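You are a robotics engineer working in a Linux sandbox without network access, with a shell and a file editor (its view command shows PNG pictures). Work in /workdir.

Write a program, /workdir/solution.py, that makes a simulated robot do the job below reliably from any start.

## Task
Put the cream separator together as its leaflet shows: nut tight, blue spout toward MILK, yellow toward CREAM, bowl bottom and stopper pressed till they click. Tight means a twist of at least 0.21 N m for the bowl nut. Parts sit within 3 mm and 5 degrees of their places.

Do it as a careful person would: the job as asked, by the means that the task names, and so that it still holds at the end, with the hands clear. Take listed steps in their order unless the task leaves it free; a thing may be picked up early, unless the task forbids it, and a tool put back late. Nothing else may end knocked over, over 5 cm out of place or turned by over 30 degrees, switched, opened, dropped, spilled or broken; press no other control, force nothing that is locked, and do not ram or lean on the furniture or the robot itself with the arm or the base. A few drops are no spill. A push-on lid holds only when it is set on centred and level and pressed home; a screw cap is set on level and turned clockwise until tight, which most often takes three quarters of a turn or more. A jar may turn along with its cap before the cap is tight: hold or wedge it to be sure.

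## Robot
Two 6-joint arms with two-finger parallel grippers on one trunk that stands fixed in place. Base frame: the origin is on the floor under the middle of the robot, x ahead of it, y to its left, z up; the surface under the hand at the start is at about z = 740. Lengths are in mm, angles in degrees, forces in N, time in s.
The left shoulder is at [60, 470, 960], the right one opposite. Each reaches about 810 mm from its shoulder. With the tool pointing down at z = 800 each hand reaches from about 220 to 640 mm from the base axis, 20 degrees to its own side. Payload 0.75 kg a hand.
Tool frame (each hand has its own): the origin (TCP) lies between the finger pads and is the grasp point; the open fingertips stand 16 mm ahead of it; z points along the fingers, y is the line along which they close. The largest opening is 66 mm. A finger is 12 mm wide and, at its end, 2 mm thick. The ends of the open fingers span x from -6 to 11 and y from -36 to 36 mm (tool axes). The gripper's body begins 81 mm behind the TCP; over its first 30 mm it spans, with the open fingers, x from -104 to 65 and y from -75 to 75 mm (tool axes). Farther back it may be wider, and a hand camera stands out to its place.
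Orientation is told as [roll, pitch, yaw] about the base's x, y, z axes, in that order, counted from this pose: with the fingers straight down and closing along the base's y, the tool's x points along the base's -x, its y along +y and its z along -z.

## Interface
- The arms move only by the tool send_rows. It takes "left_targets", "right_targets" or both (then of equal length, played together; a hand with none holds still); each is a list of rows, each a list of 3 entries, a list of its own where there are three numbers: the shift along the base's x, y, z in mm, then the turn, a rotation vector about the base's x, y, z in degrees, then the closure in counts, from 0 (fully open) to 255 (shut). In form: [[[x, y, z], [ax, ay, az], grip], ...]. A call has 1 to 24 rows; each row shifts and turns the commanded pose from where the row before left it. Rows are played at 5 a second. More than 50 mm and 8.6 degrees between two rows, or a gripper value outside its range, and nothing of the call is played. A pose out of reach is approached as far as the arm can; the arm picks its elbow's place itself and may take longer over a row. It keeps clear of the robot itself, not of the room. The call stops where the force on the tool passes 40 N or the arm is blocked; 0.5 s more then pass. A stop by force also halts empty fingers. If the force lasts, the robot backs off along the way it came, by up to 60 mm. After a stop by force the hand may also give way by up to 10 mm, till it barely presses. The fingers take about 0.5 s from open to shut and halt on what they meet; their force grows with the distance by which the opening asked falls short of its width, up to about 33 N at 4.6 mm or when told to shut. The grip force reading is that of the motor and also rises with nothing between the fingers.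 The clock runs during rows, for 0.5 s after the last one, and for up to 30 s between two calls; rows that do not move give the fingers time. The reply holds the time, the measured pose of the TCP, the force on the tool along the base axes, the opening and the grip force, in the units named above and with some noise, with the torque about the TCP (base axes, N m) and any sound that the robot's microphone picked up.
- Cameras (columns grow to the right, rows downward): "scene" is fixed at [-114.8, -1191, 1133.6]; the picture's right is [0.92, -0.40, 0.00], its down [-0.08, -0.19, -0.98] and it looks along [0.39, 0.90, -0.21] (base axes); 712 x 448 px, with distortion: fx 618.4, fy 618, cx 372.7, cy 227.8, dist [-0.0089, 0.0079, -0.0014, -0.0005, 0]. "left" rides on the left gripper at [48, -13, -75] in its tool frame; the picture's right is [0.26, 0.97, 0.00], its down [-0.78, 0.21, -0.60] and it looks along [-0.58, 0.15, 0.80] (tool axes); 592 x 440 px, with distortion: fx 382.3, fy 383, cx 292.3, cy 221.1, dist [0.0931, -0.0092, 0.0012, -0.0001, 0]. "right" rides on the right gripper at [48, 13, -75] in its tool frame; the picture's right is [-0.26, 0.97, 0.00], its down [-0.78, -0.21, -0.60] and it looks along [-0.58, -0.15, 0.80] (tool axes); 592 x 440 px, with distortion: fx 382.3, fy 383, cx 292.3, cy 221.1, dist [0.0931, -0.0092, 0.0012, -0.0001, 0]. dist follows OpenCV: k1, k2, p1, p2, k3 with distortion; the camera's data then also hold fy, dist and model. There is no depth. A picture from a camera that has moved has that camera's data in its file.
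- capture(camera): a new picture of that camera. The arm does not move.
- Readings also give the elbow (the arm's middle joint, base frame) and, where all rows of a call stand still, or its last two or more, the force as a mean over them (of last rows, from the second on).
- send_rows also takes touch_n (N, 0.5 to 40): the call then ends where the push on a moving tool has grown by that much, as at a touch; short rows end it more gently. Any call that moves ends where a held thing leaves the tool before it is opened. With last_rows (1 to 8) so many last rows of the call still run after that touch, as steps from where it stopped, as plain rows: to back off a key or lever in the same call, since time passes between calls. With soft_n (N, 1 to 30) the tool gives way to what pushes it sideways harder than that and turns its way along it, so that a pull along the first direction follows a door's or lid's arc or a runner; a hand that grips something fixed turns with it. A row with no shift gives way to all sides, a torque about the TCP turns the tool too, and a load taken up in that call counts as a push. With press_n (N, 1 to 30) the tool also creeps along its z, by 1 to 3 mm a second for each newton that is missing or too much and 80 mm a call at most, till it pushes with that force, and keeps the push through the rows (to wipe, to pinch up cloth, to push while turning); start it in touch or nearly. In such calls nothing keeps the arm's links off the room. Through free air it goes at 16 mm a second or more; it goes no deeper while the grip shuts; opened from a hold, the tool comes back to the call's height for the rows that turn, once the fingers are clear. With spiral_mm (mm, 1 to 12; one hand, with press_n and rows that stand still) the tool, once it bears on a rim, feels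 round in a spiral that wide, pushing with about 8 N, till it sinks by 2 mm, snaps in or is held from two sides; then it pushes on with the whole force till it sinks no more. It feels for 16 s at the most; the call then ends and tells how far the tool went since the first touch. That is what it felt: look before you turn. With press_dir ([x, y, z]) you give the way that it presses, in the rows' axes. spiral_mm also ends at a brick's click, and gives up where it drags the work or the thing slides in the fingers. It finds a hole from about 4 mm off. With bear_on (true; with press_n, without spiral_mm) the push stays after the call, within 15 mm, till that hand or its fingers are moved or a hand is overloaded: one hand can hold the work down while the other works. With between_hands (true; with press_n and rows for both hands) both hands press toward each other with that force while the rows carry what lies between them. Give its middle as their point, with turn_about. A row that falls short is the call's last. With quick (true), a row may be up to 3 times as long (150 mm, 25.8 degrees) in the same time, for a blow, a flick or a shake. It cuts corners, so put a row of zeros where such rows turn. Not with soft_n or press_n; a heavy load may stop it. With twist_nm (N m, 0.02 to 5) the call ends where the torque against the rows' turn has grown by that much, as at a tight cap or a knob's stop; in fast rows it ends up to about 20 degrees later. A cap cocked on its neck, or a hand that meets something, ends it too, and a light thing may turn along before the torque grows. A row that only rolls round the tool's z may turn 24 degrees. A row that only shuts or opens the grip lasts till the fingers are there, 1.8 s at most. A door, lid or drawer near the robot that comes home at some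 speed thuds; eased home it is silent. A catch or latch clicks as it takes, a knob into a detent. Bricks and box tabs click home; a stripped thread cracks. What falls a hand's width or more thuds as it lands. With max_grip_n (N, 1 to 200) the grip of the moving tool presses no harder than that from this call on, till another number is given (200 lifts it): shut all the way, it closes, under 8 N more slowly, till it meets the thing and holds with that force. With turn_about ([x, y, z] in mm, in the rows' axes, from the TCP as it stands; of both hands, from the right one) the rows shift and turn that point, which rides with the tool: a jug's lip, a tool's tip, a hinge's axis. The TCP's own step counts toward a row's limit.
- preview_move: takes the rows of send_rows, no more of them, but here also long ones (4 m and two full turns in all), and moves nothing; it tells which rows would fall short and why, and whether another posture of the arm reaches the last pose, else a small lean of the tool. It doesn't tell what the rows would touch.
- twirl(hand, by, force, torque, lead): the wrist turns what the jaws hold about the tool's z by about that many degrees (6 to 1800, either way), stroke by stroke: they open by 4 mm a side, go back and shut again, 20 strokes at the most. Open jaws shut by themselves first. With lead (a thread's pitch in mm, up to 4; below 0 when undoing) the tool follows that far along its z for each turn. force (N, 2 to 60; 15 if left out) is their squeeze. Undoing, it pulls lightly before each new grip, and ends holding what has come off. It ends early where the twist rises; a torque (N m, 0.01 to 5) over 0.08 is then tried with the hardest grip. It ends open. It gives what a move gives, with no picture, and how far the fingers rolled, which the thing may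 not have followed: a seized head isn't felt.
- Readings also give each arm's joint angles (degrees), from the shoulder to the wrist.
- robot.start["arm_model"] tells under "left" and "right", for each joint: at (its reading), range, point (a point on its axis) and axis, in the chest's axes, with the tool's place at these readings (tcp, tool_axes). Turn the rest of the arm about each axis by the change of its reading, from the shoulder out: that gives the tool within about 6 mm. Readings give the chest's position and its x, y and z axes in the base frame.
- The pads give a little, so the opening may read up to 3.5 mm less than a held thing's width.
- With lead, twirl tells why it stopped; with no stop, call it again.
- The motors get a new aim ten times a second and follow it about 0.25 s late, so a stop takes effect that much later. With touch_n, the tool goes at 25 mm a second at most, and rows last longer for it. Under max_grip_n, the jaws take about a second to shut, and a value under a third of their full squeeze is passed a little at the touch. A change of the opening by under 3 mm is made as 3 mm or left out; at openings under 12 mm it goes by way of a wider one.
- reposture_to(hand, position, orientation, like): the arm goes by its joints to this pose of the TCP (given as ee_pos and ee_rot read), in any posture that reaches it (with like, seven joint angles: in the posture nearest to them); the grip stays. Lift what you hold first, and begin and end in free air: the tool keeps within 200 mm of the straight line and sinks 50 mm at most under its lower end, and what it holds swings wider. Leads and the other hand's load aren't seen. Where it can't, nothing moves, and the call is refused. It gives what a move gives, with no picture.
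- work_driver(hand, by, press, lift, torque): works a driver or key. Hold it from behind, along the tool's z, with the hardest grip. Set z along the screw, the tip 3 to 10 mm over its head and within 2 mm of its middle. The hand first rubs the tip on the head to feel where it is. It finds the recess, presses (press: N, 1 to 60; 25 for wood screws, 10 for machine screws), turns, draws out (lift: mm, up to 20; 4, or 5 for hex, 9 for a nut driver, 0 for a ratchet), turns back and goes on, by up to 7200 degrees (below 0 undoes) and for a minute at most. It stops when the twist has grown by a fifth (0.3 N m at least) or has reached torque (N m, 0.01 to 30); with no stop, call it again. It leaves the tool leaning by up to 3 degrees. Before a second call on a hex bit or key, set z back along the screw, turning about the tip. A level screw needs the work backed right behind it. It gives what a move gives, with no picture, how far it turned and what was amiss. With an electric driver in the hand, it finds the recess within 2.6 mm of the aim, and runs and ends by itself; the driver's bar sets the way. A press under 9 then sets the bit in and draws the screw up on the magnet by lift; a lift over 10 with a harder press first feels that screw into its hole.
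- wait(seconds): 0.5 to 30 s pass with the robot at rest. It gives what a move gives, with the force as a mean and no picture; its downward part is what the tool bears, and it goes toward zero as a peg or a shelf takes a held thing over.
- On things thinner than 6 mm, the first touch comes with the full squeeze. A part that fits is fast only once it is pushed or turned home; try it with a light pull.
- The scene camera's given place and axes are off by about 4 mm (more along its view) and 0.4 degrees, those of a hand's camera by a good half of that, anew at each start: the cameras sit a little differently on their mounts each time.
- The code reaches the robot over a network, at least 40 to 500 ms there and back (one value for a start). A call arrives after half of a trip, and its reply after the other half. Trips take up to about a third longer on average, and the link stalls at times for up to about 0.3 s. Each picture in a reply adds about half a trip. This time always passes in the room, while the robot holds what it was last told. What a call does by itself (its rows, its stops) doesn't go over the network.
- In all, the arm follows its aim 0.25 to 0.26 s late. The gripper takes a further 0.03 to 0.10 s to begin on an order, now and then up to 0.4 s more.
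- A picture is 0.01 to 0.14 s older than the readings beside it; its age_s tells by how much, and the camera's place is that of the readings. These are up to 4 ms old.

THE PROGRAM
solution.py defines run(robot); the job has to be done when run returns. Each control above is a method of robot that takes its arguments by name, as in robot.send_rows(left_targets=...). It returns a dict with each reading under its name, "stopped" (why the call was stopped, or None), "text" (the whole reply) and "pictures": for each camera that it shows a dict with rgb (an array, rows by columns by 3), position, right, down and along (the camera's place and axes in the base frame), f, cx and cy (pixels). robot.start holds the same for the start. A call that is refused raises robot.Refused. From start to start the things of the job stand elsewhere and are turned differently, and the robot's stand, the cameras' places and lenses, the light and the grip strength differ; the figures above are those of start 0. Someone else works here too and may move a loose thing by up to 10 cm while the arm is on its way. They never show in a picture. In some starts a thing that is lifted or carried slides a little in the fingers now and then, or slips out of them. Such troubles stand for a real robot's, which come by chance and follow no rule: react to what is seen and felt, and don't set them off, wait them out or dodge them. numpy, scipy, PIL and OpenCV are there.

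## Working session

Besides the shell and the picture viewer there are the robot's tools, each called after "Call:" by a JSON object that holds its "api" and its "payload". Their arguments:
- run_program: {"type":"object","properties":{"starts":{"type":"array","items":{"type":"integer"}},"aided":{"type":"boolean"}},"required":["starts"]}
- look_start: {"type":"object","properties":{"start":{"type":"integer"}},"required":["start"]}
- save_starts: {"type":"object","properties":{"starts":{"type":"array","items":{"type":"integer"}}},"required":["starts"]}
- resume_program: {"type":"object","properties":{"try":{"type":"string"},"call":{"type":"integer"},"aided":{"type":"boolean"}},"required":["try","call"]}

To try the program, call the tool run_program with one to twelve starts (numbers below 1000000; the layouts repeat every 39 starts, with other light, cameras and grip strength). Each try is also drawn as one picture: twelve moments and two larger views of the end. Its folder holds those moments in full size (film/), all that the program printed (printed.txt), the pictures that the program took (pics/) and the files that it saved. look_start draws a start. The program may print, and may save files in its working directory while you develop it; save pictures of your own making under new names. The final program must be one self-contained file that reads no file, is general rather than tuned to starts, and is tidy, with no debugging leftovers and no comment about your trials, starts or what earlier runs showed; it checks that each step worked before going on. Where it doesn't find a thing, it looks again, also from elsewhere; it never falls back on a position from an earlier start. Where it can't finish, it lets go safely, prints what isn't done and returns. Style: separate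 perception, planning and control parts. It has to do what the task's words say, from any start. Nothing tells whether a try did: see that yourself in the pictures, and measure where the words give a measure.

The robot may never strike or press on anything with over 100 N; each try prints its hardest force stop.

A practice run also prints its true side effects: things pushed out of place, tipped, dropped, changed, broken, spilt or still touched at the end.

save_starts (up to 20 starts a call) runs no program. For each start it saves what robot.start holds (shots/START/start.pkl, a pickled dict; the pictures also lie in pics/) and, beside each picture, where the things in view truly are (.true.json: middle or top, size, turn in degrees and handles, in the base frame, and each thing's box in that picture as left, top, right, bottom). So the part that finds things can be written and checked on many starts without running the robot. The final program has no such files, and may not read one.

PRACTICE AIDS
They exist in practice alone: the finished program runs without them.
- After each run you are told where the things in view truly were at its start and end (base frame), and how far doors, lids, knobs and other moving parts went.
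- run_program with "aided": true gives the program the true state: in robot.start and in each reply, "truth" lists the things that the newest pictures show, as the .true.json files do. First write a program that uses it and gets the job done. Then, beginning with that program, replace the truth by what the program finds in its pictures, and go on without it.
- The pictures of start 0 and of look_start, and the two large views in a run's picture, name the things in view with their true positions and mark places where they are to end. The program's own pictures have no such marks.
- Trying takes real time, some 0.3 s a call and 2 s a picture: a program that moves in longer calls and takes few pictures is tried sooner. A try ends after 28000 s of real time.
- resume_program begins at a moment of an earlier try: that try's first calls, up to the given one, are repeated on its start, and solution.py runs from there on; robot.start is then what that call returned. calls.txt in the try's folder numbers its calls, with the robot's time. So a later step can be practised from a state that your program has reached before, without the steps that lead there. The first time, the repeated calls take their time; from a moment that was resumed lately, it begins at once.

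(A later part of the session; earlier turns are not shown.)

```bash
cd /workdir; cat src/25_scene.py
```

```text
# ======================================================================================
# Perception: finding the parts, and the arms' errors with them
# ======================================================================================

@dataclass(frozen=True)
class Kind:
    """How a thing is known: by its clearest circles, and by the colour along one more; each is (radius, height).

    Support is the share of its contour that has to show for it to be found, again the share for finding it again.
    """
    count: int
    circles: tuple
    paint: tuple
    colour: object = lambda r, g, b: True
    support: float = 0.55
    again: float = 0.44


KINDS = {
    "base": Kind(1, ((48, 66), (50.1, 57.9), (55.9, 57.9), (11.9, 68.9)), (53, 58), lambda r, g, b: b < r),
    "bottom": Kind(1, ((35.8, 19), (37.7, 16), (43, 8), (43, 0)), (25, 19), lambda r, g, b: g > 0.7 * r),
    "ring": Kind(1, ((38.3, 9.3), (43.4, 9.3)), (41, 4.9), lambda r, g, b: g < 0.6 * r),
    "disc": Kind(4, ((32.9, 0), (13.5, 22), (10.4, 22)), (26, 6.3)),
    "hood": Kind(1, ((41.9, 33.9), (18, 65), (10.6, 65)), (31, 43.5), lambda r, g, b: g > 0.65 * r),
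    "nut": Kind(1, ((15.8, 14), (6.1, 14)), (11, 14), lambda r, g, b: b < 0.66 * r, support=0.5, again=0.39),
    "blue": Kind(1, ((45.8, 65), (49.1, 65), (54.9, 58)), (52.5, 58), lambda r, g, b: b > 0.95 * r),
    "yellow": Kind(1, ((45.8, 53), (49.1, 53), (54.9, 46)), (52.5, 46), lambda r, g, b: b < 0.8 * g and g > 0.65 * r),
    "chamber": Kind(1, ((55, 12.9), (27.1, 39), (25.4, 39)), (42, 13), lambda r, g, b: b > 0.45 * r),
    "float": Kind(1, ((22, 9.7), (22, 0), (5.9, 24)), (15, 9.8), lambda r, g, b: g < 0.62 * r),
    "can": Kind(1, ((64.9, 78), (62.4, 78)), (25, 16)),
    "holder": Kind(1, ((24, 22), (6.6, 22)), (15, 22), lambda r, g, b: g > 0.58 * r),
    "stopper": Kind(1, (), (9.3, 78), lambda r, g, b: r < 130, support=0.46, again=0.3),
}

ALL_ROUND = np.arange(0, 360, 0.25) * DEG
KNOB = 78.0
STOPPER_RESTS = ((9.5, 91.3), (17.0, 84.5))
LYING_STOPPER = Shape(edges=[[(x0 - KNOB, side * r0, 0), (x1 - KNOB, side * r1, 0)] for side in (-1, 1)
                             for r0, x0, r1, x1 in ((9.2, 87, 9.2, 68), (4, 66, 4, 21), (6, 14, 6, 4), (0, 88, 8, 88))])


def axis_difference(a, b):
    """The twist that nudges b's origin and axis onto a's."""
    return np.concatenate([a[..., :3, 3] - b[..., :3, 3], np.cross(b[..., :3, 2], a[..., :3, 2])], axis=-1)


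class Thing:
    """A thing at one place, with what is known of that place beforehand and the sightings of it there."""

    def __init__(self, kind, at, doubt):
        self.kind, self.shape = kind, SHAPES[kind]
        self.pose, self.anchor, self.doubt = at, at, doubt
        self.sightings = []
        self.votes = np.zeros(len(ALL_ROUND))
        self.placed = False

    @classmethod
    def on_table(cls, kind, at):
        if kind == "stopper":
            level = aimed(at, unit(at[:3, 2] * [1, 1, 0]))
            return cls(kind, pose(np.r_[at[:2, 3], TABLE + 10], level), spread(50, 3, 5, 20))
        upright = pose(np.r_[at[:2, 3], TABLE + (4.5 if kind == "ring" else 0)], aimed(at, UP))
        return cls(kind, upright, spread(50, 5, 1) if kind == "ring" else spread(50, 0.1, 0.05))

    @property
    def place(self):
        return self.pose[:3, 3]

    @property
    def evidence(self):
        return np.inf if self.placed else sum((seen.support - 0.4) * seen.share for seen in self.sightings)

    @property
    def paleness(self):
        """Blue over red: low for brass, high for steel."""
        ratios = [seen.colour[2] / seen.colour[0] for seen in self.sightings if seen.colour is not None]
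        return np.median(ratios or [1.0])

    @property
    def turn_unknown(self):
        return bool(self.shape.boxes) and self.votes.max() < 0.3

    def shown_in(self, picture):
        return any(seen.q is picture.q for seen in self.sightings)

    def orient(self, picture, others):
        """Turns the thing about its axis to where its boxes fit the pictures so far best."""
        unturned = aimed(pose(self.place, self.anchor), self.pose[:3, 2])
        self.votes += np.maximum(picture.turn_scores(self.shape, unturned, ALL_ROUND, others), 0) ** 2
        self.pose = unturned @ turn(2, ALL_ROUND[self.votes.argmax()])


def stopper_guesses(picture, plan):
    """Poses of a lying stopper whose knob would be one of the dark, colourless spots."""
    dull = plan.at_height(sample(picture.dullness, plan.pixels), 12)
    spot, around = (cv2.GaussianBlur(dull, (0, 0), size / plan.cell) for size in (4, 14))
    points, directions = LYING_STOPPER.contour(np.zeros(3), 4)
    tries = twist_grid(steps(6, 1.5), steps(6, 1.5), about_z=np.arange(0, 360, 2.5) * DEG)
    for place in plan.peaks(spot - around, 0.15, 4):
        poses = nudged(pose(np.r_[place, TABLE + 12]), tries)
        scores = picture.agreement(points, directions, poses)
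        scores += 0.6 * sample(spot, (poses[:, :2, 3] - plan.corner) / plan.cell)
        for height, tilt in STOPPER_RESTS if scores.max() > 0.45 else ():
            knob = poses[scores.argmax()]
            knob = nudged(knob, np.r_[(knob[:3, 3] - plan.eye) * (12 - height) / plan.height, 0, 0, 0])
            yield from knob @ turn(2, steps(6, 3) * DEG) @ turn(1, tilt * DEG) @ shift(z=-KNOB)


def detect(picture, kinds, rough, known=()):
    """The things of these kinds that stand on the table in the picture, as (kind, sighting).

    With rough, the camera's pose is still some millimetres and degrees off.
    """
    plan, found = Plan(picture), []
    for kind in kinds:
        looks, shape = KINDS[kind], SHAPES[kind]
        if kind == "stopper":
            guesses, doubt, tries = stopper_guesses(picture, plan), spread(5, 8, 3, 5) if rough else spread(5, 1.5, 1.5, 5), None
        else:
            score = np.mean([plan.circle(*circle) for circle in looks.circles], axis=0)
            guesses = [Thing.on_table(kind, pose(np.r_[place, 0])).pose
                       for place in plan.peaks(score, 0.17, looks.count + 2)]
            doubt = spread(5, 8, 3) if rough else spread(5, 5 if kind == "ring" else 1.5, 0.7)
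        for guess in guesses:
            if kind != "stopper":
                ray = (guess[:3, 3] - plan.eye) / -plan.height
                tries = twist_grid(*[steps(1.5, 1.5)] * 2, steps(12 if rough else 4.5 * (kind == "ring"), 1.5))
                tries[:, :2] += tries[:, 2:3] * ray[:2]
            seen = picture.fit(shape, guess, doubt, tries, known, boxes=False)
            if seen is not None and seen.support > looks.support:
                seen.colour = picture.colour(apply(seen.pose, circle_points(*looks.paint)))
                if seen.colour is not None and looks.colour(*seen.colour):
                    found.append((kind, seen))
    accepted, standing = [], list(known)
    for kind, seen in sorted(found, key=lambda f: -f[1].support - 0.002 * SHAPES[f[0]].radius):
        points, _, share = picture.contour(SHAPES[kind], seen.pose, 6, standing, boxes=False)
        points = apply(seen.pose, points)
        if share > 0.4 and all(np.percentile(other.shape.distance(apply(inverse(other.pose), points)), 10) > 0
                               for other in standing):
            accepted.append((kind, seen))
            standing.append(Thing(kind, seen.pose, None))
    return accepted


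def rim_guesses(picture, shape):
    """Poses of a round part in which one of its wide rims would be one of the picture's ellipses."""
    for cone in picture.cones:
        (low, middle, high), axes = np.linalg.eigh(cone)
        ahead = np.sqrt((middle - low) / (high - low)) * axes[:, 0] * np.sign(axes[2, 0])
        for aside, way in itertools.product(np.sqrt((high - middle) / (high - low)) * np.outer((1, -1), axes[:, 2]), (1, -1)):
            centre = (low * aside + high * ahead) / np.sqrt(-low * high)
            facing = aimed(np.eye(4), way * (aside + ahead))
            yield from (picture.eye @ pose(r * centre, facing) @ shift(z=-z) for r, z in shape.rims if r > shape.girth / 2)


def knob_guesses(pictures):
    """Poses of the stopper, pointing any way, whose knob would be a dark spot in all of the pictures."""
    spots = [cv2.GaussianBlur(p.dullness, (0, 0), 8) - cv2.GaussianBlur(p.dullness, (0, 0), 26) for p in pictures]
    points, directions = LYING_STOPPER.contour(np.zeros(3), 4)
    axes = unit(np.random.default_rng(0).normal(size=(9000, 3)))
    pixels = peaks(spots[-1], 0.08, 8)
    for ray in pictures[-1].camera.rays(pixels) if len(pixels) and len(pictures) > 1 else ():
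        places = apply(pictures[-1].eye, np.outer(np.arange(80, 420), ray))
        knob = places[sum(sample(spot, p.pixels(places)) for spot, p in zip(spots, pictures)).argmax()]
        scores, frames = 0, np.tile(pose(knob), (len(axes), 1, 1))
        for picture in pictures:
            sideways = unit(np.cross(picture.eye[:3, 3] - knob, axes))
            frames[:, :3, :3] = np.dstack([axes, sideways, np.cross(axes, sideways)])
            scores = scores + picture.agreement(points, directions, frames)
        yield from (aimed(pose(knob), axis) @ shift(z=-KNOB) for axis in axes[np.argsort(-scores)[:4]])


def is_borne(shape, at, others, slack):
    """Whether a part at this pose would touch the table or another thing, without cutting into one."""
    points = apply(at, shape.points)
    gap = min([points[:, 2].min() - TABLE] + [other.shape.distance(apply(inverse(other.pose), points)).min()
                                              for other in others if np.linalg.norm(other.place - at[:3, 3]) < 220])
    return abs(gap - 2) < slack


def find_astray(pictures, kind, others):
    """A part that leans or lies anyhow, as the last picture and maybe others show it: its sightings, the last first."""
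    shape, looks = SHAPES[kind], KINDS[kind]
    wiggles = twist_grid(*[(-1, 0, 1)] * 3, *[steps(2, 2) * DEG] * 2)

    def promise(guess):
        contours = ((picture, *picture.contour(shape, guess, 9, (), boxes=False)) for picture in pictures)
        return sum(picture.agreement(points, directions, guess[None])[0] * min(share / 0.6, 1)
                   for picture, points, directions, share in contours)

    def sight(picture, guess):
        for reach in (1.5, 0.75):
            seen = picture.fit(shape, guess, spread(4, 4, 4), reach * wiggles, others, boxes=False)
            if seen is None:
                return None
            guess = seen.pose
        seen.colour = picture.colour(apply(guess, circle_points(*looks.paint)), others)
        plain = seen.support > looks.support and seen.share > 0.3 and is_borne(shape, guess, others, 10)
        return seen if plain and seen.colour is not None and looks.colour(*seen.colour) else None

    guesses = knob_guesses(pictures) if kind == "stopper" else rim_guesses(pictures[-1], shape)
    guesses = [guess for guess in guesses if guess[2, 2] > -0.3 and is_borne(shape, guess, others, 15)]
    options = [[]]
    for first in filter(None, (sight(pictures[-1], guess) for guess in sorted(guesses, key=promise)[-10:])):
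        options.append([first] + [seen for picture in pictures[:-1] if (seen := sight(picture, first.pose))
                                  and np.linalg.norm(axis_difference(seen.pose, first.pose) * [1, 1, 1, 40, 40, 40]) < 9])
    return max(options, key=lambda sightings: sum(seen.support - 0.4 for seen in sightings))


def ink_blueness(base, middle, pictures):
    """Above 0 for a blue word about this heading on the base's wall, below for a brown one, 0 if none is seen."""
    angles, heights = np.meshgrid(middle + steps(16, 0.25) * DEG, np.arange(19, 25.5, 0.25))
    word = base.place + np.dstack([50.1 * np.cos(angles), 50.1 * np.sin(angles), heights])
    outwards = np.array([np.cos(middle), np.sin(middle), 0])
    for picture in sorted(pictures, key=lambda p: -unit(p.eye[:3, 3] - word[0, 64]) @ outwards):
        if (unit(picture.eye[:3, 3] - word[0, 64]) @ outwards > 0.3
                and picture.shows(word[::5, ::8].reshape(-1, 3), [base]).mean() > 0.9):
            tones = np.log(sample(picture.rgb, picture.pixels(word)) + 5)
            red, _, blue = cv2.split(tones - cv2.blur(tones, (31, 1)))
            if np.median(tones[..., 1] - tones[..., 0]) > -0.45 and red.std() > 0.05:
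                return 1 - (red * blue).sum() / (red * red).sum()
    return 0.0


def milk_heading(base, pictures):
    """The way that the label's blue word, MILK, points: square to the line of the tabs. None if it isn't seen."""
    line = heading(base.pose[:3, 0])
    for front in (line, line + np.pi):
        inks = [ink_blueness(base, front + side * 26 * DEG, pictures) for side in (1, -1)]
        note("inks", front=front / DEG, inks=inks)
        if abs(inks[0] - inks[1]) > 0.35:
            return front + np.sign(inks[0] - inks[1]) * np.pi / 2
    return None


def find_held(picture, held):
    """Sights a part in the hand near its last pose there, or where it may have slid or swung to between the pads."""
    hand = picture.camera.model.hand_pose(picture.q)
    pads = hand @ shift(z=-6)
    slides = nudged(np.eye(4), np.vstack([twist_grid(steps(8, 1), 0, np.arange(-4, 11), 0, steps(24, 1.5) * DEG),
                                          twist_grid(0, 0, np.arange(-2, 7), steps(14, 1) * DEG, steps(9, 1.5) * DEG)]))
    poses = pads @ slides @ inverse(pads) @ held.pose
    points, directions, _ = picture.contour(held.shape, held.pose, 12, (), boxes=False)
    guesses = held.pose, poses[picture.agreement(points, directions, poses).argmax()]
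    found = [picture.fit(held.shape, guess, spread(3, 3, 4, 0.01), twist_grid(*[steps(reach, 0.75)] * 3), boxes=False)
             for guess, reach in zip(guesses, (3, 1.5))]
    scores = [0 if seen is None else seen.support - doubt for seen, doubt in zip(found, (0, 0.03))]
    seen = found[np.argmax(scores)]
    note("held", scores=np.array(scores), moved=seen and axis_difference(seen.pose, held.pose), draw=(picture, [(held.shape, seen.pose)] if seen else []))
    if max(scores) < 0.82 * KINDS[held.kind].again:
        return None
    if held.shape.boxes and (turned := picture.turned_to_fit(held.shape, seen.pose, 20 * DEG)) is not None:
        note("held nozzle", off=difference(turned, held.pose))
        seen.relative = inverse(picture.eye) @ turned
    return seen


def find_near(picture, thing, others, reach, rise):
    """A part as the picture shows it at its seat, or up to reach beside and rise above that; or None."""
    beside = [steps(reach, 0.75)] * 2
    if thing.kind == "stopper":
        fits = [(spread(2, 3, 2), twist_grid(*beside, (0, 3), *[steps(4, 0.8) * DEG] * 2), 0)]
    else:
        fits = [(spread(2, 0.3, 0.2), twist_grid(*beside), 0),
                (spread(2, 3, 2), twist_grid(*beside, np.arange(-1.5, rise, 0.75)), 0.03)]
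    if thing.kind == "ring":
        fits.append((spread(2, 2, 3), twist_grid(*[steps(6, 1)] * 2, (3, 5, 7), *[steps(9, 3) * DEG] * 2), 0.03))
    best, least = None, 0.4
    for doubt, tries, handicap in fits:
        seen = picture.fit(thing.shape, thing.pose, doubt, tries, others, boxes=False)
        note("near", support=seen and seen.support, share=seen and seen.share, off=seen and axis_difference(seen.pose, thing.pose))
        if seen is not None and seen.support - handicap > least and seen.pose[2, 3] > thing.place[2] - 3.5:
            best, least = seen, seen.support - handicap
    if best is None or (thing.kind == "ring" and best.share < 0.45):
        return None
    colour = picture.colour(apply(best.pose, circle_points(*KINDS[thing.kind].paint)), others)
    if colour is not None and not KINDS[thing.kind].colour(*colour):
        return None
    at = picture.turned_to_fit(thing.shape, best.pose) if thing.shape.boxes else best.pose
    return None if at is None else Thing(thing.kind, at, None)


def find_in_stack(pictures, thing, others):
    """The pose of a part with play as pictures of the whole stack show it, or None."""
    fits = [picture.fit(thing.shape, thing.pose, spread(2, 0.3, 0.2), twist_grid(*[steps(4.5, 0.75)] * 2), others,
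                        boxes=False) for picture in pictures]
    note("stack", kind=thing.kind, s=[seen and (round(seen.support, 2), round(seen.share, 2), (seen.pose - thing.pose)[:3, 3].round(1)) for seen in fits])
    places = [seen.pose[:2, 3] for seen in fits if seen is not None and seen.support > 0.42]
    if not places:
        return None
    at = pose(np.r_[np.mean(places, axis=0), thing.place[2]], thing.pose)
    facing = max(pictures, key=lambda picture: picture.eye[:3, 3] @ at[:3, 0])
    return facing.turned_to_fit(thing.shape, at) if thing.shape.boxes else at


def find_leaflet(base, pictures):
    """The leaflet that stands behind the base, by its foot and its slanting sides."""
    at = pose(base.place + [200, 0, 0])
    for edges, tries in (([[(0, -170, 1), (0, 170, 1)]], twist_grid(steps(70, 2), about_z=steps(12, 0.5) * DEG)),
                         ([[(0, y, 1), (80, y, 158)] for y in (-210, 210)], twist_grid(y=steps(90, 2)))):
        poses = nudged(at, tries)
        contour = Shape(edges=edges).contour(np.zeros(3), 8)
        at = poses[sum(np.maximum(picture.agreement(*contour, poses), 0) ** 2 for picture in pictures).argmax()]
    return Thing("leaflet", at, None)


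class Scene:
    """What stands where. Every sighting also serves to work out the arms' errors.

    Former things no longer stand where they were sighted. Odds tell, over the table, where to look for a missing one.
    """

    FLOOR = np.diag(spread(0.2, 0.3, 0.25, 0.25) ** 2)
    GRID = twist_grid(np.arange(230, 760, 25), np.arange(-720, 460, 25), TABLE + 5)[:, :3]

    def __init__(self, cameras):
        self.cameras = cameras
        self.things = []
        self.former = []
        self.fixtures = []
        self.in_hand = None
        self.odds = np.ones(len(self.GRID))

    def all_of(self, kind):
        return [thing for thing in self.things if thing.kind == kind]

    def loose(self, kind):
        return [thing for thing in self.all_of(kind) if not thing.placed]

    def remove(self, thing):
        if thing in self.things:
            self.things.remove(thing)
            self.former.append(thing)

    def add_loose(self, thing):
        thing.anchor, thing.doubt = thing.pose, spread(3, 3, 5)
        self.things.append(thing)

    def suspect(self, place):
        """Something has gone astray near this place."""
        distance = np.linalg.norm((self.GRID - place)[:, :2], axis=1)
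        self.odds += 4 * np.exp(-(distance / 110) ** 2) + 0.5 * np.exp(-distance / 200)

    def likeliest_spot(self):
        """Among or near the known things, but not under one of them."""
        outline = self.outline()
        odds = self.odds * [np.exp(min(cv2.pointPolygonTest(outline, p[:2], True) + 30, 0) / 25) for p in self.GRID]
        for thing in self.things + self.fixtures:
            local = apply(inverse(thing.pose), self.GRID)
            covered = np.linalg.norm(local[:, :2], axis=1) < thing.shape.girth + 10
            odds[(covered & (thing.kind != "stopper")) | (thing.shape.distance(local) < 10)] = 0
        distance = np.linalg.norm(self.GRID[:, None] - self.GRID, axis=2)
        return self.GRID[(np.exp(-(distance / 45) ** 2) @ odds).argmax()]

    def outline(self):
        """The hull of all places where things have stood."""
        return cv2.convexHull(np.array([thing.place[:2] for thing in self.things + self.former], np.float32))

    def rule_out(self, spot):
        self.odds *= 1 - 0.7 * np.exp(-(np.linalg.norm(self.GRID - spot, axis=1) / 60) ** 2)

    def _expected(self, kind):
        return KINDS[kind].count - (kind == self.in_hand)

    def missing(self):
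        return [kind for kind in KINDS if len(self.all_of(kind)) < self._expected(kind)]

    def lost(self, kinds):
        """Those of the kinds that are missing and have been seen before."""
        return [kind for kind in self.missing() if kind in kinds and any(thing.kind == kind for thing in self.former)]

    def summit(self):
        tops = [apply(thing.pose, thing.shape.height * UP) for thing in self.things if thing.placed]
        return max(tops, key=lambda top: top[2])

    def trace(self, kind, pictures):
        """Adds a part that leans or lies anyhow, if two pictures agree on it. Returns its seeming middle, or None."""
        sightings = find_astray(pictures, kind, self.things)
        note("astray", s=[(round(seen.support, 2), seen.pose[:3, 3].round(), seen.pose[:3, 2].round(2)) for seen in sightings], draw=sightings and (pictures[-1], [(SHAPES[kind], sightings[0].pose)]))
        if len(sightings) > 1:
            self.add_loose(Thing(kind, sightings[0].pose, None))
            self.things[-1].sightings = sightings[::-1]
            self.adjust()
        return apply(sightings[0].pose, SHAPES[kind].height / 2 * UP) if sightings else None

    def _keep_best(self):
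        self.things = [thing for kind in KINDS
                       for thing in sorted(self.all_of(kind), key=lambda t: -t.evidence)[:self._expected(kind)]]

    def _take_in(self, picture, kinds, rough=False):
        """Adds the things of these kinds that the picture shows."""
        known = [thing for thing in self.things if thing.placed or thing.kind not in kinds]
        for kind, seen in detect(picture, kinds, rough, known):
            reach = 10 if not rough else 45 if KINDS[kind].count > 1 else 90
            near = [thing for thing in self.loose(kind) if np.linalg.norm((thing.place - seen.pose[:3, 3])[:2]) < reach]
            if not near:
                near.append(Thing.on_table(kind, seen.pose))
                self.things += near
            if not near[0].shown_in(picture):
                near[0].sightings.append(seen)

    def _sight(self, picture, thing, held):
        """Fits a thing near where it is thought to be; None where it is out of view."""
        middle = apply(inverse(picture.eye) @ thing.pose, np.array([0, 0, thing.shape.height / 2]))
        if not (40 < middle[2] < 450 and np.hypot(*middle[:2]) < middle[2] + thing.shape.radius):
            return None
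        others = [other for other in [*self.things, *held] if other is not thing
                  and np.linalg.norm(other.place - thing.place) < 350]
        seen = picture.fit(thing.shape, thing.pose, spread(3, 2, 1, 3), twist_grid(*[steps(3, 0.75)] * 2), others,
                           boxes=False)
        if seen is not None:
            seen.colour = picture.colour(apply(seen.pose, circle_points(*KINDS[thing.kind].paint)), others)
        return seen

    def _note_view(self, picture):
        """Takes from a picture which way nozzles and tabs point, and which parts of the table have been seen."""
        for thing in self.things:
            if thing.shape.boxes and thing.shown_in(picture):
                thing.orient(picture, [other for other in self.things if other is not thing
                                       and np.linalg.norm(other.place - thing.place) < 200])
        near = np.linalg.norm(self.GRID - picture.eye[:3, 3], axis=1) < 480
        seen = picture.shows(self.GRID[near], self.things)
        around = np.mean([picture.shows(self.GRID[near] + off) for off in circle_points(40, 10, 8)], axis=0)
        self.odds[near] *= 1 - 0.85 * seen * around ** 4

    def survey(self, pictures):
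        """Finds all things anew: first roughly, then with the arms' errors known from that."""
        for rough in (True, True, False):
            self.things, self.former = [], []
            for picture in pictures:
                self._take_in(picture, KINDS, rough)
            self._keep_best()
            self.adjust(12)
        for picture in pictures:
            self._note_view(picture)

    def update(self, picture, held=()):
        """Sights the known things, drops those that should show in the picture but don't, and adds missing ones."""
        for thing in [thing for thing in self.things if thing.sightings or not thing.placed]:
            seen, needed = self._sight(picture, thing, held), KINDS[thing.kind].again
            if seen is not None and seen.share > 0.15 and seen.support > needed:
                thing.sightings.append(seen)
            elif seen is not None and seen.share > 0.6 and seen.support < 0.75 * needed and not thing.placed:
                note("gone", kind=thing.kind, s=seen.support, share=seen.share, draw=(picture, [(thing.shape, thing.pose)]))
                self.remove(thing)
                self.suspect(thing.place)
        if self.missing():
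            self._take_in(picture, self.missing())
            self._keep_best()
        self.adjust()
        self._note_view(picture)

    def renew(self, thing):
        """The thing, moved to its last sighting if the earlier ones don't agree with that."""
        seen = thing.sightings[-1]
        if np.linalg.norm(axis_difference(seen.pose, thing.pose) * [1, 1, 0, 40, 40, 0]) < 2:
            return thing
        moved = Thing(thing.kind, aimed(pose(seen.pose[:3, 3], thing.pose), seen.pose[:3, 2]), thing.doubt)
        moved.anchor, moved.sightings, moved.votes = thing.anchor, [thing.sightings.pop()], thing.votes
        self.remove(thing)
        self.things.append(moved)
        self.adjust()
        return moved

    def adjust(self, rounds=4):
        """Fits the arms' errors and the things' poses to all sightings."""
        things = [thing for thing in self.things + self.former if thing.sightings]
        size = len(ArmModel.SPREAD)
        first = size * len(self.cameras)
        prior = 1 / np.concatenate([ArmModel.SPREAD] * len(self.cameras) + [t.doubt for t in things]) ** 2
        for done in range(rounds):
            normal = np.diag(prior)
            pull = -prior * np.concatenate([camera.model.errors for camera in self.cameras]
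                                           + [axis_difference(t.pose, t.anchor) for t in things])
            for n, camera in enumerate(self.cameras):
                pairs = [(k, seen) for k, thing in enumerate(things) for seen in thing.sightings
                         if seen.camera is camera]
                if not pairs:
                    continue
                q = np.array([seen.q for _, seen in pairs])
                poses = camera.model.hand_pose(q) @ np.array([seen.in_hand for _, seen in pairs])
                twists = camera.model.error_twists(q)
                twists[..., :3] += np.cross(twists[..., 3:], poses[:, None, :3, 3])
                for (k, seen), at, twist in zip(pairs, poses, twists):
                    miss = axis_difference(at, things[k].pose)
                    weight = seen.weight @ np.linalg.inv(3 * np.eye(6) + self.FLOOR @ seen.weight)
                    weight = weight / (1 + miss @ weight @ miss / (12 * 3.0 ** max(rounds - 5 - done, 0)))
                    rows = np.c_[twist.T, -np.eye(6)]
                    columns = np.r_[n * size:(n + 1) * size, first + 6 * k:first + 6 * k + 6]
                    normal[np.ix_(columns, columns)] += rows.T @ weight @ rows
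                    pull[columns] -= rows.T @ weight @ miss
            step = np.linalg.solve(normal, pull)
            for camera, change in zip(self.cameras, step[:first].reshape(-1, size)):
                camera.model.errors += change
            for thing, change in zip(things, step[first:].reshape(-1, 6)):
                axis = thing.pose[:3, 2]
                thing.pose = nudged(thing.pose, np.r_[change[:3], change[3:] - (change[3:] @ axis) * axis])
```

```bash
cd /workdir; cat src/30_planning.py src/35_job.py
```

```text
# ======================================================================================
# Planning: grips, views and routes
# ======================================================================================

@dataclass(frozen=True)
class Grip:
    """How a part is taken: by its wall at a radius, or (radius 0) across its axis.

    The fingertips go down to the height tip and the fingers' middle crosses the part at the height middle.
    The hand comes in with the opening wide, finds the part to measure width, and lets go with narrow.
    It may lean by the tilts, and stand askew to a lying part by up to skew, in degrees.
    """
    radius: float
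    tip: float
    middle: float
    width: float
    wide: float
    narrow: float
    tilts: tuple = (0, 5, -5, 10, -10, 15, -15, 20, -20, 25, 30, 35, 40, 45)
    skew: float = 0


GRIPS = {
    "bottom": Grip(0, 42, 54, 19.8, 44, 36),
    "ring": Grip(40.85, 1.2, 3.5, 5.1, 22, 13),
    "disc": Grip(0, 15.8, 19, 27, 48, 38),
    "hood": Grip(0, 55.5, 60.5, 36, 56, 48),
    "nut": Grip(0, 3.5, 8.5, 31.6, 52, 44),
    "blue": Grip(47.7, 59.4, 62.7, 3.8, 22, 10),
    "yellow": Grip(47.7, 47, 50.5, 3.8, 22, 12),
    "chamber": Grip(0, 21, 30, 55.2, 66, 66),
    "float": Grip(0, 12, 18, 11.8, 32, 20),
    "can": Grip(0, 18.5, 24, 22, 35, 30, (0, 5, -5, 10, -10, 15)),
    "stopper": Grip(0, 4.5, KNOB, 18.4, 34, 30, (40, 45, 50, 55, 60, 65, 70, 80, 90, 100, 110, 120)),
}
SPARE_GRIPS = {
    "blue": [Grip(47.7, 60.5, 63, 3.8, 11, 10)],
    "can": [Grip(63.65, 60, 70, 2.5, 24, 14)],
    "stopper": [Grip(0, 4.5, 54, 8, 24, 20, (90, 105, 115, 125)),
                Grip(0, 4.5, 34, 8, 24, 20, (55, 65, 75, 90)),
                Grip(0, 4.5, 44, 8, 33, 20, (60, 75, 90, 105, 115, 125), 45),
                Grip(0, 4.5, 83, 18.4, 29, 30, (55, 65, 75, 90, 105, 115, 125), 30)],
}

TURNS = np.arange(0, 360, 10) * DEG
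FROM_NOZZLE = np.array([0, 15, -15, 30, -30, 45, -45, 90, -90, 135, -135, 180]) * DEG
APPROACH = 60.0


@dataclass(eq=False)
class Hold:
    """The hand's pose on a part."""
    cost: float
    hand: np.ndarray
    grip: Grip


@cache
def holds(kind):
    ways = [(grip, tilt * DEG) for grip in [GRIPS[kind], *SPARE_GRIPS.get(kind, ())] for tilt in grip.tilts]
    if kind == "stopper":
        return [Hold(abs(tilt - 50 * DEG) / (30 * DEG) if grip is GRIPS[kind] else 2 + abs(tilt - 90 * DEG) / (30 * DEG),
                     shift(z=grip.middle) @ pointing_down(0, tilt) @ turn(2, roll) @ shift(z=grip.tip), grip)
                for grip, tilt in ways for roll in (0, np.pi)]
    found = []
    for grip, tilt in ways:
        depth = (grip.middle - grip.tip - 3.0 * abs(np.sin(tilt))) / np.cos(tilt)
        for side in (1, -1) if grip.radius else (0,):
            hand = shift(0, side * grip.radius, grip.middle) @ pointing_down(0, tilt) @ shift(z=depth)
            cost = abs(tilt) / (25 * DEG) + (tilt / (20 * DEG)) ** 2 + 6 * (grip is not GRIPS[kind])
            for angle in FROM_NOZZLE if SHAPES[kind].boxes else [0]:
                found.append(Hold(cost + min(abs(angle) / (35 * DEG), 1) ** 2,
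                                  turn(2, angle - side * np.pi / 2) @ hand, grip))
    return found


def hold_turns(kind, at):
    """The turns about a part's axis that leave a hold the same hold, and bring the hand from above."""
    if SHAPES[kind].boxes:
        return np.eye(4)[None]
    return turn(2, TURNS if at[2, 2] > 0.5 else heading(at[2, :2]) + np.pi + steps(30, 5) * DEG)


@cache
def hand_points(opening):
    """Points over the fingers, the camera and the gripper's body, and the room that each needs about it."""
    levels = np.array([0, 0.04, 0.08, 0.13, 0.2, 0.3, 0.4, 0.55, 0.7, 0.85, 1, 1.25])[:, None, None]
    fingers = np.concatenate([tip + (root - tip) * levels for tip, root in finger_corners(opening)])
    fingers = np.concatenate([fingers, (fingers + np.roll(fingers, 1, axis=1)) / 2]).reshape(-1, 3)
    rail = twist_grid([-27, -5, 17], np.linspace(-69, 69, 8), [-94, -116])[:, :3]
    housing = twist_grid(np.linspace(-101, -45, 4), [-17, 0, 17], [-114, -132, -148])[:, :3]
    camera = twist_grid([35, 50], [-14, 0, 14], -99)[:, :3]
    wrist = twist_grid(z=[-145, -168, -192, -216])[:, :3]
    groups = fingers, rail, housing, camera, wrist
    return np.vstack(groups), np.repeat([0.0, 8, 8, 14, 44], [len(group) for group in groups])


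@cache
def part_points(kind):
    return np.vstack([SHAPES[kind].points] + [box.points for box in SHAPES[kind].boxes])


def resting(kind, at):
    """The pose in which a part rests on the table when it is set down from this one."""
    if kind != "stopper":
        return pose(np.r_[at[:2, 3], TABLE], aimed(at, UP))
    if at[2, 3] < TABLE + 20 and abs(at[2, 2]) < 0.2:
        return at
    return pose(np.r_[at[:2, 3], TABLE + 10.5], aimed(at, unit(at[:3, 2] * [1, 1, 0] + [1e-6, 0, 0])))


def lifted(hand, at, height):
    """The hand's pose once it has lifted a part from a pose: straight up, or a lying one partly towards the wrist."""
    way = UP - hand[..., :3, 2] * (at[2, 2] < 0.5)
    moved = hand.copy()
    moved[..., :3, 3] += height * way / way[..., 2:]
    return moved


def strain(model, q):
    """The cost of postures: high near a joint's end and with the forearm rolled, infinite out of reach."""
    room = model.room(q) / DEG
    cost = np.maximum(1 - room / 22, 0) ** 2 * 3 + np.nan_to_num(q[..., 3] / (75 * DEG)) ** 2
    return np.where(room > 4, cost + np.nan_to_num(q[..., 5] / (200 * DEG)) ** 2, np.inf)


def cheapest(costs, extra):
    """The index and total of the least cost, where extra(index) is worked out only while it can matter."""
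    best, least = None, np.inf
    for index in np.argsort(costs):
        if costs[index] >= least:
            break
        total = costs[index] + extra(index)
        if total < least:
            best, least = index, total
    return best, least


def squeeze(gap, least, ample):
    """The cost of passing something by this gap."""
    return np.inf if gap < least else 3 * max(1 - (gap - least) / (ample - least), 0) ** 2


def closely(gap):
    """What a gap counts as where the fingers are meant to come close."""
    return np.minimum(5.5 + 4 * gap, gap + 8)


@dataclass(eq=False)
class Goal:
    """Where a part is to go, from how far above it comes down, and by how much it is turned clockwise there."""
    pose: np.ndarray
    above: float
    sweep: float = 0.0


@dataclass
class Carry:
    """One arm's way to take a part to a goal: the hand's poses on the part as it lies and as it ends."""
    cost: float
    side: str
    grip: Grip
    pick: np.ndarray
    place: np.ndarray


class Planner:
    """Plans among a set of things. A load is a held part's kind and its pose in the hand frame."""

    def __init__(self, cameras, things):
        self.cameras = cameras
        self.things = list(things)
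        self.ends = {}

    def changed(self, without=(), added=()):
        return Planner(self.cameras, [thing for thing in self.things if thing not in without] + list(added))

    def gaps(self, side, q, opening, load=None, close=()):
        """For each posture, the least distance of arm and load from anything. The close things may come nearer."""
        model = self.cameras[side].model
        points, needs = hand_points(round(opening))
        if load is not None:
            carried = apply(load[1], part_points(load[0]))
            points, needs = np.vstack([points, carried]), np.r_[needs, np.zeros(len(carried))]
        forearm = apply(model.frames(q)[3], twist_grid(z=-np.arange(40, 280, 40))[:, :3])
        points = np.concatenate([apply(model.hand_pose(q), points), forearm], axis=1)
        needs = np.r_[needs, np.full(forearm.shape[1], 40.0)]
        x, y, z = np.moveaxis(points, -1, 0)
        gaps = np.minimum(closely(z - TABLE) if close else z - TABLE, np.maximum(x - 175, z - 836))
        gaps = np.minimum(gaps, np.maximum(np.hypot(x - model.shoulder[0], np.abs(y) - abs(model.shoulder[1])) - 95,
                                           z - 1010))
        for thing in self.things:
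            middle = apply(thing.pose, np.array([0, 0, thing.shape.height / 2]))
            reach = np.hypot(thing.shape.radius, thing.shape.height / 2) + 40 + needs
            near = ((points - middle) ** 2).sum(axis=-1) < reach ** 2
            if near.any():
                distance = thing.shape.distance(apply(inverse(thing.pose), points[near]))
                gaps[near] = np.minimum(gaps[near], closely(distance) if thing in close else distance)
        return (gaps - needs).min(axis=1)

    def _best_turn(self, side, part, hands, costs, moves, opening, close):
        """The cheapest of these poses of the hand on a part, where the hand also makes the moves from it."""
        model = self.cameras[side].model
        q = model.joints(np.stack([move(part @ hands) for move in moves], axis=1))
        smooth = np.abs(np.diff(q, axis=1)).max(axis=(1, 2)) < 60 * DEG
        costs = np.where(smooth, costs + strain(model, q).max(axis=1), np.inf)
        index, cost = cheapest(costs, lambda k: squeeze(self.gaps(side, q[k], opening, close=close).min(), 4, 9))
        return (None if index is None else hands[index]), cost

    def _skewed(self, stopper, grip):
        """Turns of a hold on a lying stopper, and their costs: the closing fingers swing it square to them."""
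        middle = shift(*apply(stopper.pose, grip.middle * UP))

        def room(poses):
            points = apply(poses, part_points("stopper"))
            return np.array([other.shape.distance(apply(inverse(other.pose), points)).min()
                             for other in self.things if other is not stopper])

        turns, costs, needed = [], [], np.minimum(room(stopper.pose) - 1.5, 3)
        for skew in steps(grip.skew, 15) * DEG:
            swung = about(middle, skew * np.array([0.5, 1])) @ stopper.pose
            if (room(swung) > needed).all():
                turns.append(inverse(stopper.pose) @ swung[1] @ hold_turns("stopper", stopper.pose))
                costs.append(np.full(len(turns[-1]), abs(skew) / (30 * DEG)))
        return np.concatenate(turns), np.concatenate(costs)

    def rise(self, thing):
        """How far a thing has to be lifted: off the table, or clear of the stack."""
        if thing.placed or thing.place[2] < TABLE + 40:
            return 25.0
        top = max(other.place[2] + other.shape.height for other in self.things if other.placed)
        return max(top + 14 - apply(thing.pose, thing.shape.points)[:, 2].min(), 25)

    def pick(self, side, thing, hold):
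        turns, costs = hold_turns(thing.kind, thing.pose), 0
        if hold.grip.skew:
            turns, costs = self._skewed(thing, hold.grip)
        moves = [lambda hand: lifted(hand, thing.pose, self.rise(thing) - 5)]
        moves += [lambda hand, back=back: hand @ shift(z=-back) for back in (0, 15, 35, APPROACH)]
        close = [thing] + [other for other in self.things if other.kind == "rest" and thing.kind == "ring"
                           or other.placed and thing.place[2] > TABLE + 40]
        return self._best_turn(side, thing.pose, turns @ hold.hand, costs, moves, hold.grip.wide, close)

    def place(self, side, kind, goal, hold):
        moves = [lambda hand, up=up: shift(z=up * goal.above) @ hand for up in (1, 0.6, 0.3, 0)]
        turned = about(goal.pose, -goal.sweep / 2)
        moves += [lambda hand: turned @ hand @ shift(z=-20), lambda hand: turned @ turned @ hand @ shift(z=-45)]
        moves += [lambda hand: turned @ turned @ hand] if goal.sweep else []
        close = [thing for thing in self.things if thing.placed] + [Thing(kind, goal.pose, None)]
        return self._best_turn(side, goal.pose, hold_turns(kind, goal.pose) @ hold.hand, 0, moves, hold.grip.narrow, close)

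    def carry(self, thing, goal, sides=HANDS):
        """The best way for one arm to take the thing to the goal, or None."""
        options = list(itertools.product(sides, holds(thing.kind)))
        rest = self.changed(without=[thing])
        if thing not in self.things:
            self.things.append(thing)
        plan = {thing: lambda side, hold: self.pick(side, thing, hold),
                goal: lambda side, hold: rest.place(side, thing.kind, goal, hold)}
        carries = {}

        def extra(index):
            side, hold = options[index]
            for end in sorted(plan, key=lambda end: (end, side, hold) not in self.ends):
                if (end, side, hold) not in self.ends:
                    self.ends[end, side, hold] = plan[end](side, hold)
                if self.ends[end, side, hold][0] is None:
                    return np.inf
            (pick, pick_cost), (place, place_cost) = (self.ends[end, side, hold] for end in plan)
            carries[index] = Carry(hold.cost + pick_cost + place_cost, side, hold.grip, pick, place)
            return pick_cost + place_cost

        return carries.get(cheapest([hold.cost for _, hold in options], extra)[0])

    def pick_cost(self, thing):
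        """The cost of the best way to take the thing at all."""
        options = list(itertools.product(HANDS, holds(thing.kind)))
        return cheapest([hold.cost for _, hold in options], lambda k: self.pick(options[k][0], thing, options[k][1])[1])[1]

    def free_spots(self, thing, area):
        """Poses in which the thing could be set down within the area's outline, well clear of all else."""
        x, y = (np.arange(low, high, 30.0) for low, high in zip(area.min(axis=(0, 1)), area.max(axis=(0, 1))))
        places = [np.r_[p, TABLE] for p in itertools.product(x, y) if cv2.pointPolygonTest(area, p, False) > 0]
        lying = resting(thing.kind, thing.pose)
        centred = shift(*-apply(lying, thing.shape.height / 2 * UP)[:2], -TABLE) @ lying
        turns = TURNS[::3] if thing.shape.boxes or thing.kind == "stopper" else np.zeros(1)
        spots = (np.array([pose(place) for place in places])[:, None] @ turn(2, turns) @ centred).reshape(-1, 4, 4)
        points, room = apply(spots, part_points(thing.kind)), np.full(len(spots), np.inf)
        for other in self.things:
            if other is not thing:
                room = np.minimum(room, other.shape.distance(apply(inverse(other.pose), points)).min(axis=1))
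                room[np.linalg.norm((spots[:, :3, 3] - other.place)[:, :2], axis=1) < other.shape.girth] = 0
        return spots[room > 22], room[room > 22]

    def _ease(self, side, kind, poses):
        """A quick guess, with nothing in the way, at the cost of taking hold of a part at each of these poses."""
        model = self.cameras[side].model
        hands = np.array([hold.hand for hold in holds(kind)])
        costs = np.array([hold.cost for hold in holds(kind)])
        if kind == "stopper":
            poses = poses @ turn(2, np.arctan2(poses[:, 2, 1], poses[:, 2, 0]) + np.pi)
        elif SHAPES[kind].boxes:
            hands, costs = hands[costs < 6], costs[costs < 6]
        else:
            hands, costs = (turn(2, TURNS[::3])[:, None] @ hands).reshape(-1, 4, 4), np.tile(costs, len(TURNS[::3]))
        return (strain(model, model.joints(poses[:, None] @ hands @ shift(z=-APPROACH))) + costs).min(axis=1)

    def relay(self, thing, goal, area, later):
        """The best spot to set a thing down, from where it can go to the goal by the later planner.

        Returns the cost of both ways, the spot and the carry to it; or None.
        """
        spots, room = self.changed(added=later.things).free_spots(thing, area)
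        ease = {side: self._ease(side, thing.kind, spots) for side in HANDS}
        first = {side: self._ease(side, thing.kind, thing.pose[None])[0] for side in HANDS}
        second = {side: self._ease(side, thing.kind, goal.pose[None])[0] if thing.kind != "stopper" else 0
                  for side in HANDS}
        guess = (np.min([ease[side] + first[side] for side in HANDS], axis=0)
                 + np.min([ease[side] + second[side] for side in HANDS], axis=0)
                 + 2 * np.maximum(1 - room / 90, 0) + np.linalg.norm(spots[:, :3, 3] - thing.place, axis=1) / 600)
        later, found = later.changed(without=[thing]), []
        for attempt in range(14):
            index = guess.argmin()
            if not np.isfinite(guess[index]) or (found and attempt > 3):
                break
            spot, moved = Goal(spots[index], 35), Thing(thing.kind, spots[index], None)
            guess += 2.5 * np.exp(-(np.linalg.norm((spots - spot.pose)[:, :3] * [40, 40, 40, 1], axis=(1, 2)) / 70) ** 2)
            onward = later.carry(moved, goal)
            later.things.remove(moved)
            there = onward and self.carry(thing, spot)
            if there:
                found.append((there.cost + onward.cost, spot, there))
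        return min(found, key=lambda option: option[0], default=None)

    def refuge(self, side, held, in_hand, grip, area):
        """A spot where a held thing can be set down as it is held, and the hand's pose on it there."""
        hand = inverse(in_hand)
        hold = Hold(0, turn(2, -heading(hand[:3, 2]) * (held.kind == "stopper")) @ hand, grip)
        spots, room = self.free_spots(held, area)
        costs = np.linalg.norm(spots[:, :3, 3] - held.place, axis=1) / 100 - np.minimum(room, 60) / 20
        spots, places = np.concatenate([spots, shift(z=7) @ spots]), {}

        def extra(index):
            places[index], cost = self.place(side, held.kind, Goal(spots[index], 35), hold)
            return cost

        index, _ = cheapest(np.r_[costs, costs + 8], extra)
        if index is None:
            raise Trouble("there is no spot to set the part down")
        return Goal(spots[index], 35), places[index]

    def stroke(self, nut):
        """The side, the hand's pose on the nut and the clockwise sweep from it of the best stroke for screwing."""
        options = []
        for side, hold in itertools.product(HANDS, holds("nut")):
            model, hands = self.cameras[side].model, turn(2, -np.r_[TURNS, TURNS]) @ hold.hand
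            q = model.joints(nut.pose @ hands)
            costs = np.maximum(strain(model, q), strain(model, model.joints(nut.pose @ hands @ shift(z=-45))))
            costs[1:] += np.where(np.abs(np.diff(q, axis=0)).max(axis=1) < 25 * DEG, 0, np.inf)
            options += [(hold.cost + costs[k:k + count + 1].max() + 20 / count, side, hands[k], TURNS[count],
                         q[k:k + count + 1:2]) for k in range(len(TURNS)) for count in (18, 14, 10, 6)]
        close = [thing for thing in self.things if thing.placed]
        index, _ = cheapest([option[0] for option in options], lambda k: squeeze(
            self.gaps(options[k][1], options[k][4], GRIPS["nut"].narrow, close=close).min(), 4, 9))
        if index is None:
            raise Trouble("no arm can turn the nut")
        return options[index][1:4]

    def poke(self, top, close, yaws=TURNS, onward=np.eye(4)):
        """The side and the pose in which the shut fingers come down on a point, and can make the onward move from it."""
        options = []
        for side, tilt in itertools.product(HANDS, np.arange(-40, 75, 5) * DEG):
            model = self.cameras[side].model
            hands = pose(top) @ pointing_down(yaws, tilt) @ shift(x=-4 * np.sign(tilt))
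            q = model.joints(np.stack([hands, shift(z=35) @ hands, onward @ hands], axis=1))
            costs = np.where(np.abs(q[:, 2] - q[:, 0]).max(axis=1) < 90 * DEG, strain(model, q).max(axis=1), np.inf)
            options += zip(costs + min(abs(tilt) / (15 * DEG), abs(tilt) / (45 * DEG) + 2) ** 2, [side] * len(q), hands, q)
        others = self.changed(without=close)

        def extra(index):
            _, side, _, q = options[index]
            return (squeeze(self.gaps(side, q[:2], 0, close=close).min(), 2, 7)
                    + squeeze(others.gaps(side, q, 0).min(), 6, 14))

        index, _ = cheapest([option[0] for option in options], extra)
        if index is None:
            raise Trouble("no arm can bring its fingers there")
        return options[index][1:3]

    def swivel(self, spout, angle):
        """The side, and the hand's poses along an arc on which the shut fingers push a nozzle round by an angle."""
        way = np.sign(angle) * np.arange(0, 20, 0.1) * DEG
        beside = apply(spout.pose @ turn(2, -way[150]), np.array([90, 0, spout.shape.height - 28]))
        side, hand = self.poke(beside, [spout], onward=about(spout.pose, angle + way[80]))
        points = apply(inverse(spout.pose) @ about(spout.pose, way) @ hand, hand_points(0)[0])
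        sweep = angle + way[(spout.shape.distance(points).min(axis=1) < 0).argmax()]
        return side, about(spout.pose, np.linspace(0, sweep, int(abs(sweep) / (2.5 * DEG)) + 2)) @ hand

    def route(self, side, start, end, opening, load=None):
        """Postures that lead from start to end clear of everything: the shortest way through a net of postures."""
        model, ends = self.cameras[side].model, np.array([start, end])
        hands, tight = model.hand_pose(ends), self.gaps(side, ends, opening, load)

        def margins(q):
            away = np.linalg.norm(model.hand_pose(q)[:, None, :3, 3] - hands[:, :3, 3], axis=2)
            return self.gaps(side, q, opening, load) - np.minimum((tight + 0.25 * away - 2).min(axis=1), 24)

        scatter = np.random.default_rng(0)
        vias = np.vstack([
            [self._raised(model, hand, lift, tuck) for hand in hands for lift in (30, 70, 130) for tuck in (1, 0.8)],
            start + (end - start) * scatter.uniform(-0.1, 1.1, (250, 1))
            + scatter.normal([0, -10, -5, 0, 0, 0], [10, 20, 20, 5, 20, 5], (250, 6)) * DEG])
        vias = vias[model.room(vias) > 4 * DEG]
        nodes = np.vstack([ends, vias[margins(vias) > 0]])
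        ways = (nodes[:, None] - nodes) * [3, 3, 2, 1, 1, 0.7]
        costs, checked = np.linalg.norm(ways, axis=2) + 0.2, set()
        while len(checked) < 1500:
            onward, path = dijkstra(costs, indices=1, return_predecessors=True)[1], [0]
            while path[-1] != 1 and onward[0] >= 0:
                path.append(onward[path[-1]])
            legs = [leg for leg in zip(path, path[1:]) if leg not in checked]
            if not legs:
                break
            for a, b in legs:
                q = np.linspace(nodes[a], nodes[b], int(np.abs(ways[a, b]).max() / (4 * DEG)) + 2)
                costs[a, b] = costs[b, a] = costs[a, b] + 4 * squeeze(margins(q).min(), -10, 0)
                checked |= {(a, b), (b, a)}
        if legs or path[-1] != 1:
            raise Trouble(f"the {side} arm has no clear way")
        return nodes[path[1:]]

    @staticmethod
    def _raised(model, hand, lift, tuck):
        """The posture with the hand raised, and drawn in as far as asked or needed."""
        wrist = apply(hand, np.array([0, 0, -model.tool - FINGERTIPS[2, 3]])) - model.shoulder
        height = wrist[2] + lift
        out = np.hypot(*wrist[:2])
        farthest = np.sqrt(max(max(np.linalg.norm(wrist), 575) ** 2 - height ** 2, 0))
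        scale = min(max(tuck, min(270 / out, 1)), farthest / out)
        return model.joints(shift(*(wrist[:2] * (scale - 1)), height - wrist[2]) @ hand)

    def view(self, postures, point, distance, shun=(), side_on=UP):
        """The side and posture for a good look at a point, from the arms' postures; not from near the shunned places."""
        options = []
        for side, start in postures.items():
            camera = self.cameras[side]
            lens = camera.mount[:3, 3]
            ray = unit([-10, 0, 0] - lens)
            facing = inverse(aimed(np.eye(4), -ray))
            slants = np.array([np.eye(4)] + [turn(2, a) @ turn(1, s * DEG) for a in TURNS[::4] for s in (15, 30, 50)])
            frames = (pose(point) @ slants @ shift(z=distance))[:, None] @ turn(2, TURNS[::2])
            frames = frames.reshape(-1, 4, 4)
            q = camera.model.joints(frames @ facing @ pose(-lens))
            costs = strain(camera.model, q) + 12 * (1 - frames[:, :3, 2] @ side_on) + 0.3 * np.abs(q - start).sum(axis=1)
            for place in shun:
                costs += 3 * np.exp(-((frames[:, :3, 3] - place) ** 2).sum(axis=1) / 90 ** 2)
            options += [(cost, side, posture, frame[:3, 3]) for cost, posture, frame in zip(costs, q, frames)
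                        if np.isfinite(cost)]
        patch = point + np.vstack([circle_points(25, 0, 8), np.zeros(3)])

        def extra(index):
            _, side, q, eye = options[index]
            hidden = np.zeros(len(patch), bool)
            for thing in self.things:
                local = inverse(thing.pose)
                if 20 < np.linalg.norm((thing.place - point)[:2]) < 200:
                    hidden |= thing.shape.hides(apply(local, patch), apply(local, eye))
            return 5 * hidden.mean() + squeeze(self.gaps(side, q[None], 66)[0], 15, 30)

        index, _ = cheapest([option[0] for option in options], extra)
        return None if index is None else options[index][1:3]


# ======================================================================================
# Planning: the leaflet's steps
# ======================================================================================

@dataclass(frozen=True)
class Step:
    """A part, the kind that it fits onto, and the heights of its foot above the table.

    It begins to fit closely at entry and is home at seat. It falls the last drop, or is screwed down the last thread.
    With play, it can stand off the middle of its seat.
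    """
    name: str
    kind: str
    onto: str
    seat: float
    entry: float
    drop: float = 0.0
    thread: float = 0.0
    clicks: bool = False
    play: bool = False


STEPS = (
    Step("bowl bottom", "bottom", "base", 69, 83, clicks=True),
    Step("rubber ring", "ring", "bottom", 77, 89, drop=10.5),
    Step("first steel disc", "disc", "bottom", 90, 133),
    Step("second steel disc", "disc", "bottom", 98, 133),
    Step("third steel disc", "disc", "bottom", 106, 133),
    Step("brass disc", "disc", "bottom", 114, 133),
    Step("bowl hood", "hood", "bottom", 82, 90),
    Step("bowl nut", "nut", "bottom", 147, 161, thread=10.4),
    Step("blue spout", "blue", "base", 58, 67, drop=2, play=True),
    Step("yellow spout", "yellow", "blue", 116, 123, drop=2, play=True),
    Step("float chamber", "chamber", "yellow", 162, 169, drop=2, play=True),
    Step("float", "float", "chamber", 175, 201, drop=2, play=True),
    Step("milk can", "can", "chamber", 189, 201, drop=2, play=True),
    Step("stopper", "stopper", "can", 203, 216, drop=3, clicks=True),
)
STEP_OF = {step.kind: step for step in STEPS}


def seat_of(step, base, milk):
    """The pose of a step's part at home on the base, whose label points to MILK along the heading milk."""
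    return pose(base.place + step.seat * UP, turn(2, milk + np.pi * (step.kind == "yellow")))


def goal_of(step, base, milk):
    """Where the hand has to bring a step's part."""
    top = max([base.shape.height] + [other.seat + SHAPES[other.kind].height for other in STEPS[:STEPS.index(step)]])
    short = step.drop + step.thread
    return Goal(shift(z=short) @ seat_of(step, base, milk), top + 14 - step.seat - short, 60 * DEG * bool(step.thread))


def is_down(thing, seat):
    """Whether a part rests level at the height of its seat. The slim stopper's height shows only roughly."""
    off = thing.place - seat[:3, 3]
    return (np.hypot(*off[:2]) < 4.5 and abs(off[2]) < (7 if thing.kind == "stopper" else 2)
            and lean(thing.pose) < 3.5 * DEG)


def misfit(thing, seat):
    """How far a part stands off the middle, or its nozzle off its way, as a share of what is allowed."""
    off = difference(thing.pose, seat)
    return max(np.hypot(*off[:2]) / 3, abs(off[5]) / (5 * DEG) * bool(thing.shape.boxes))
```

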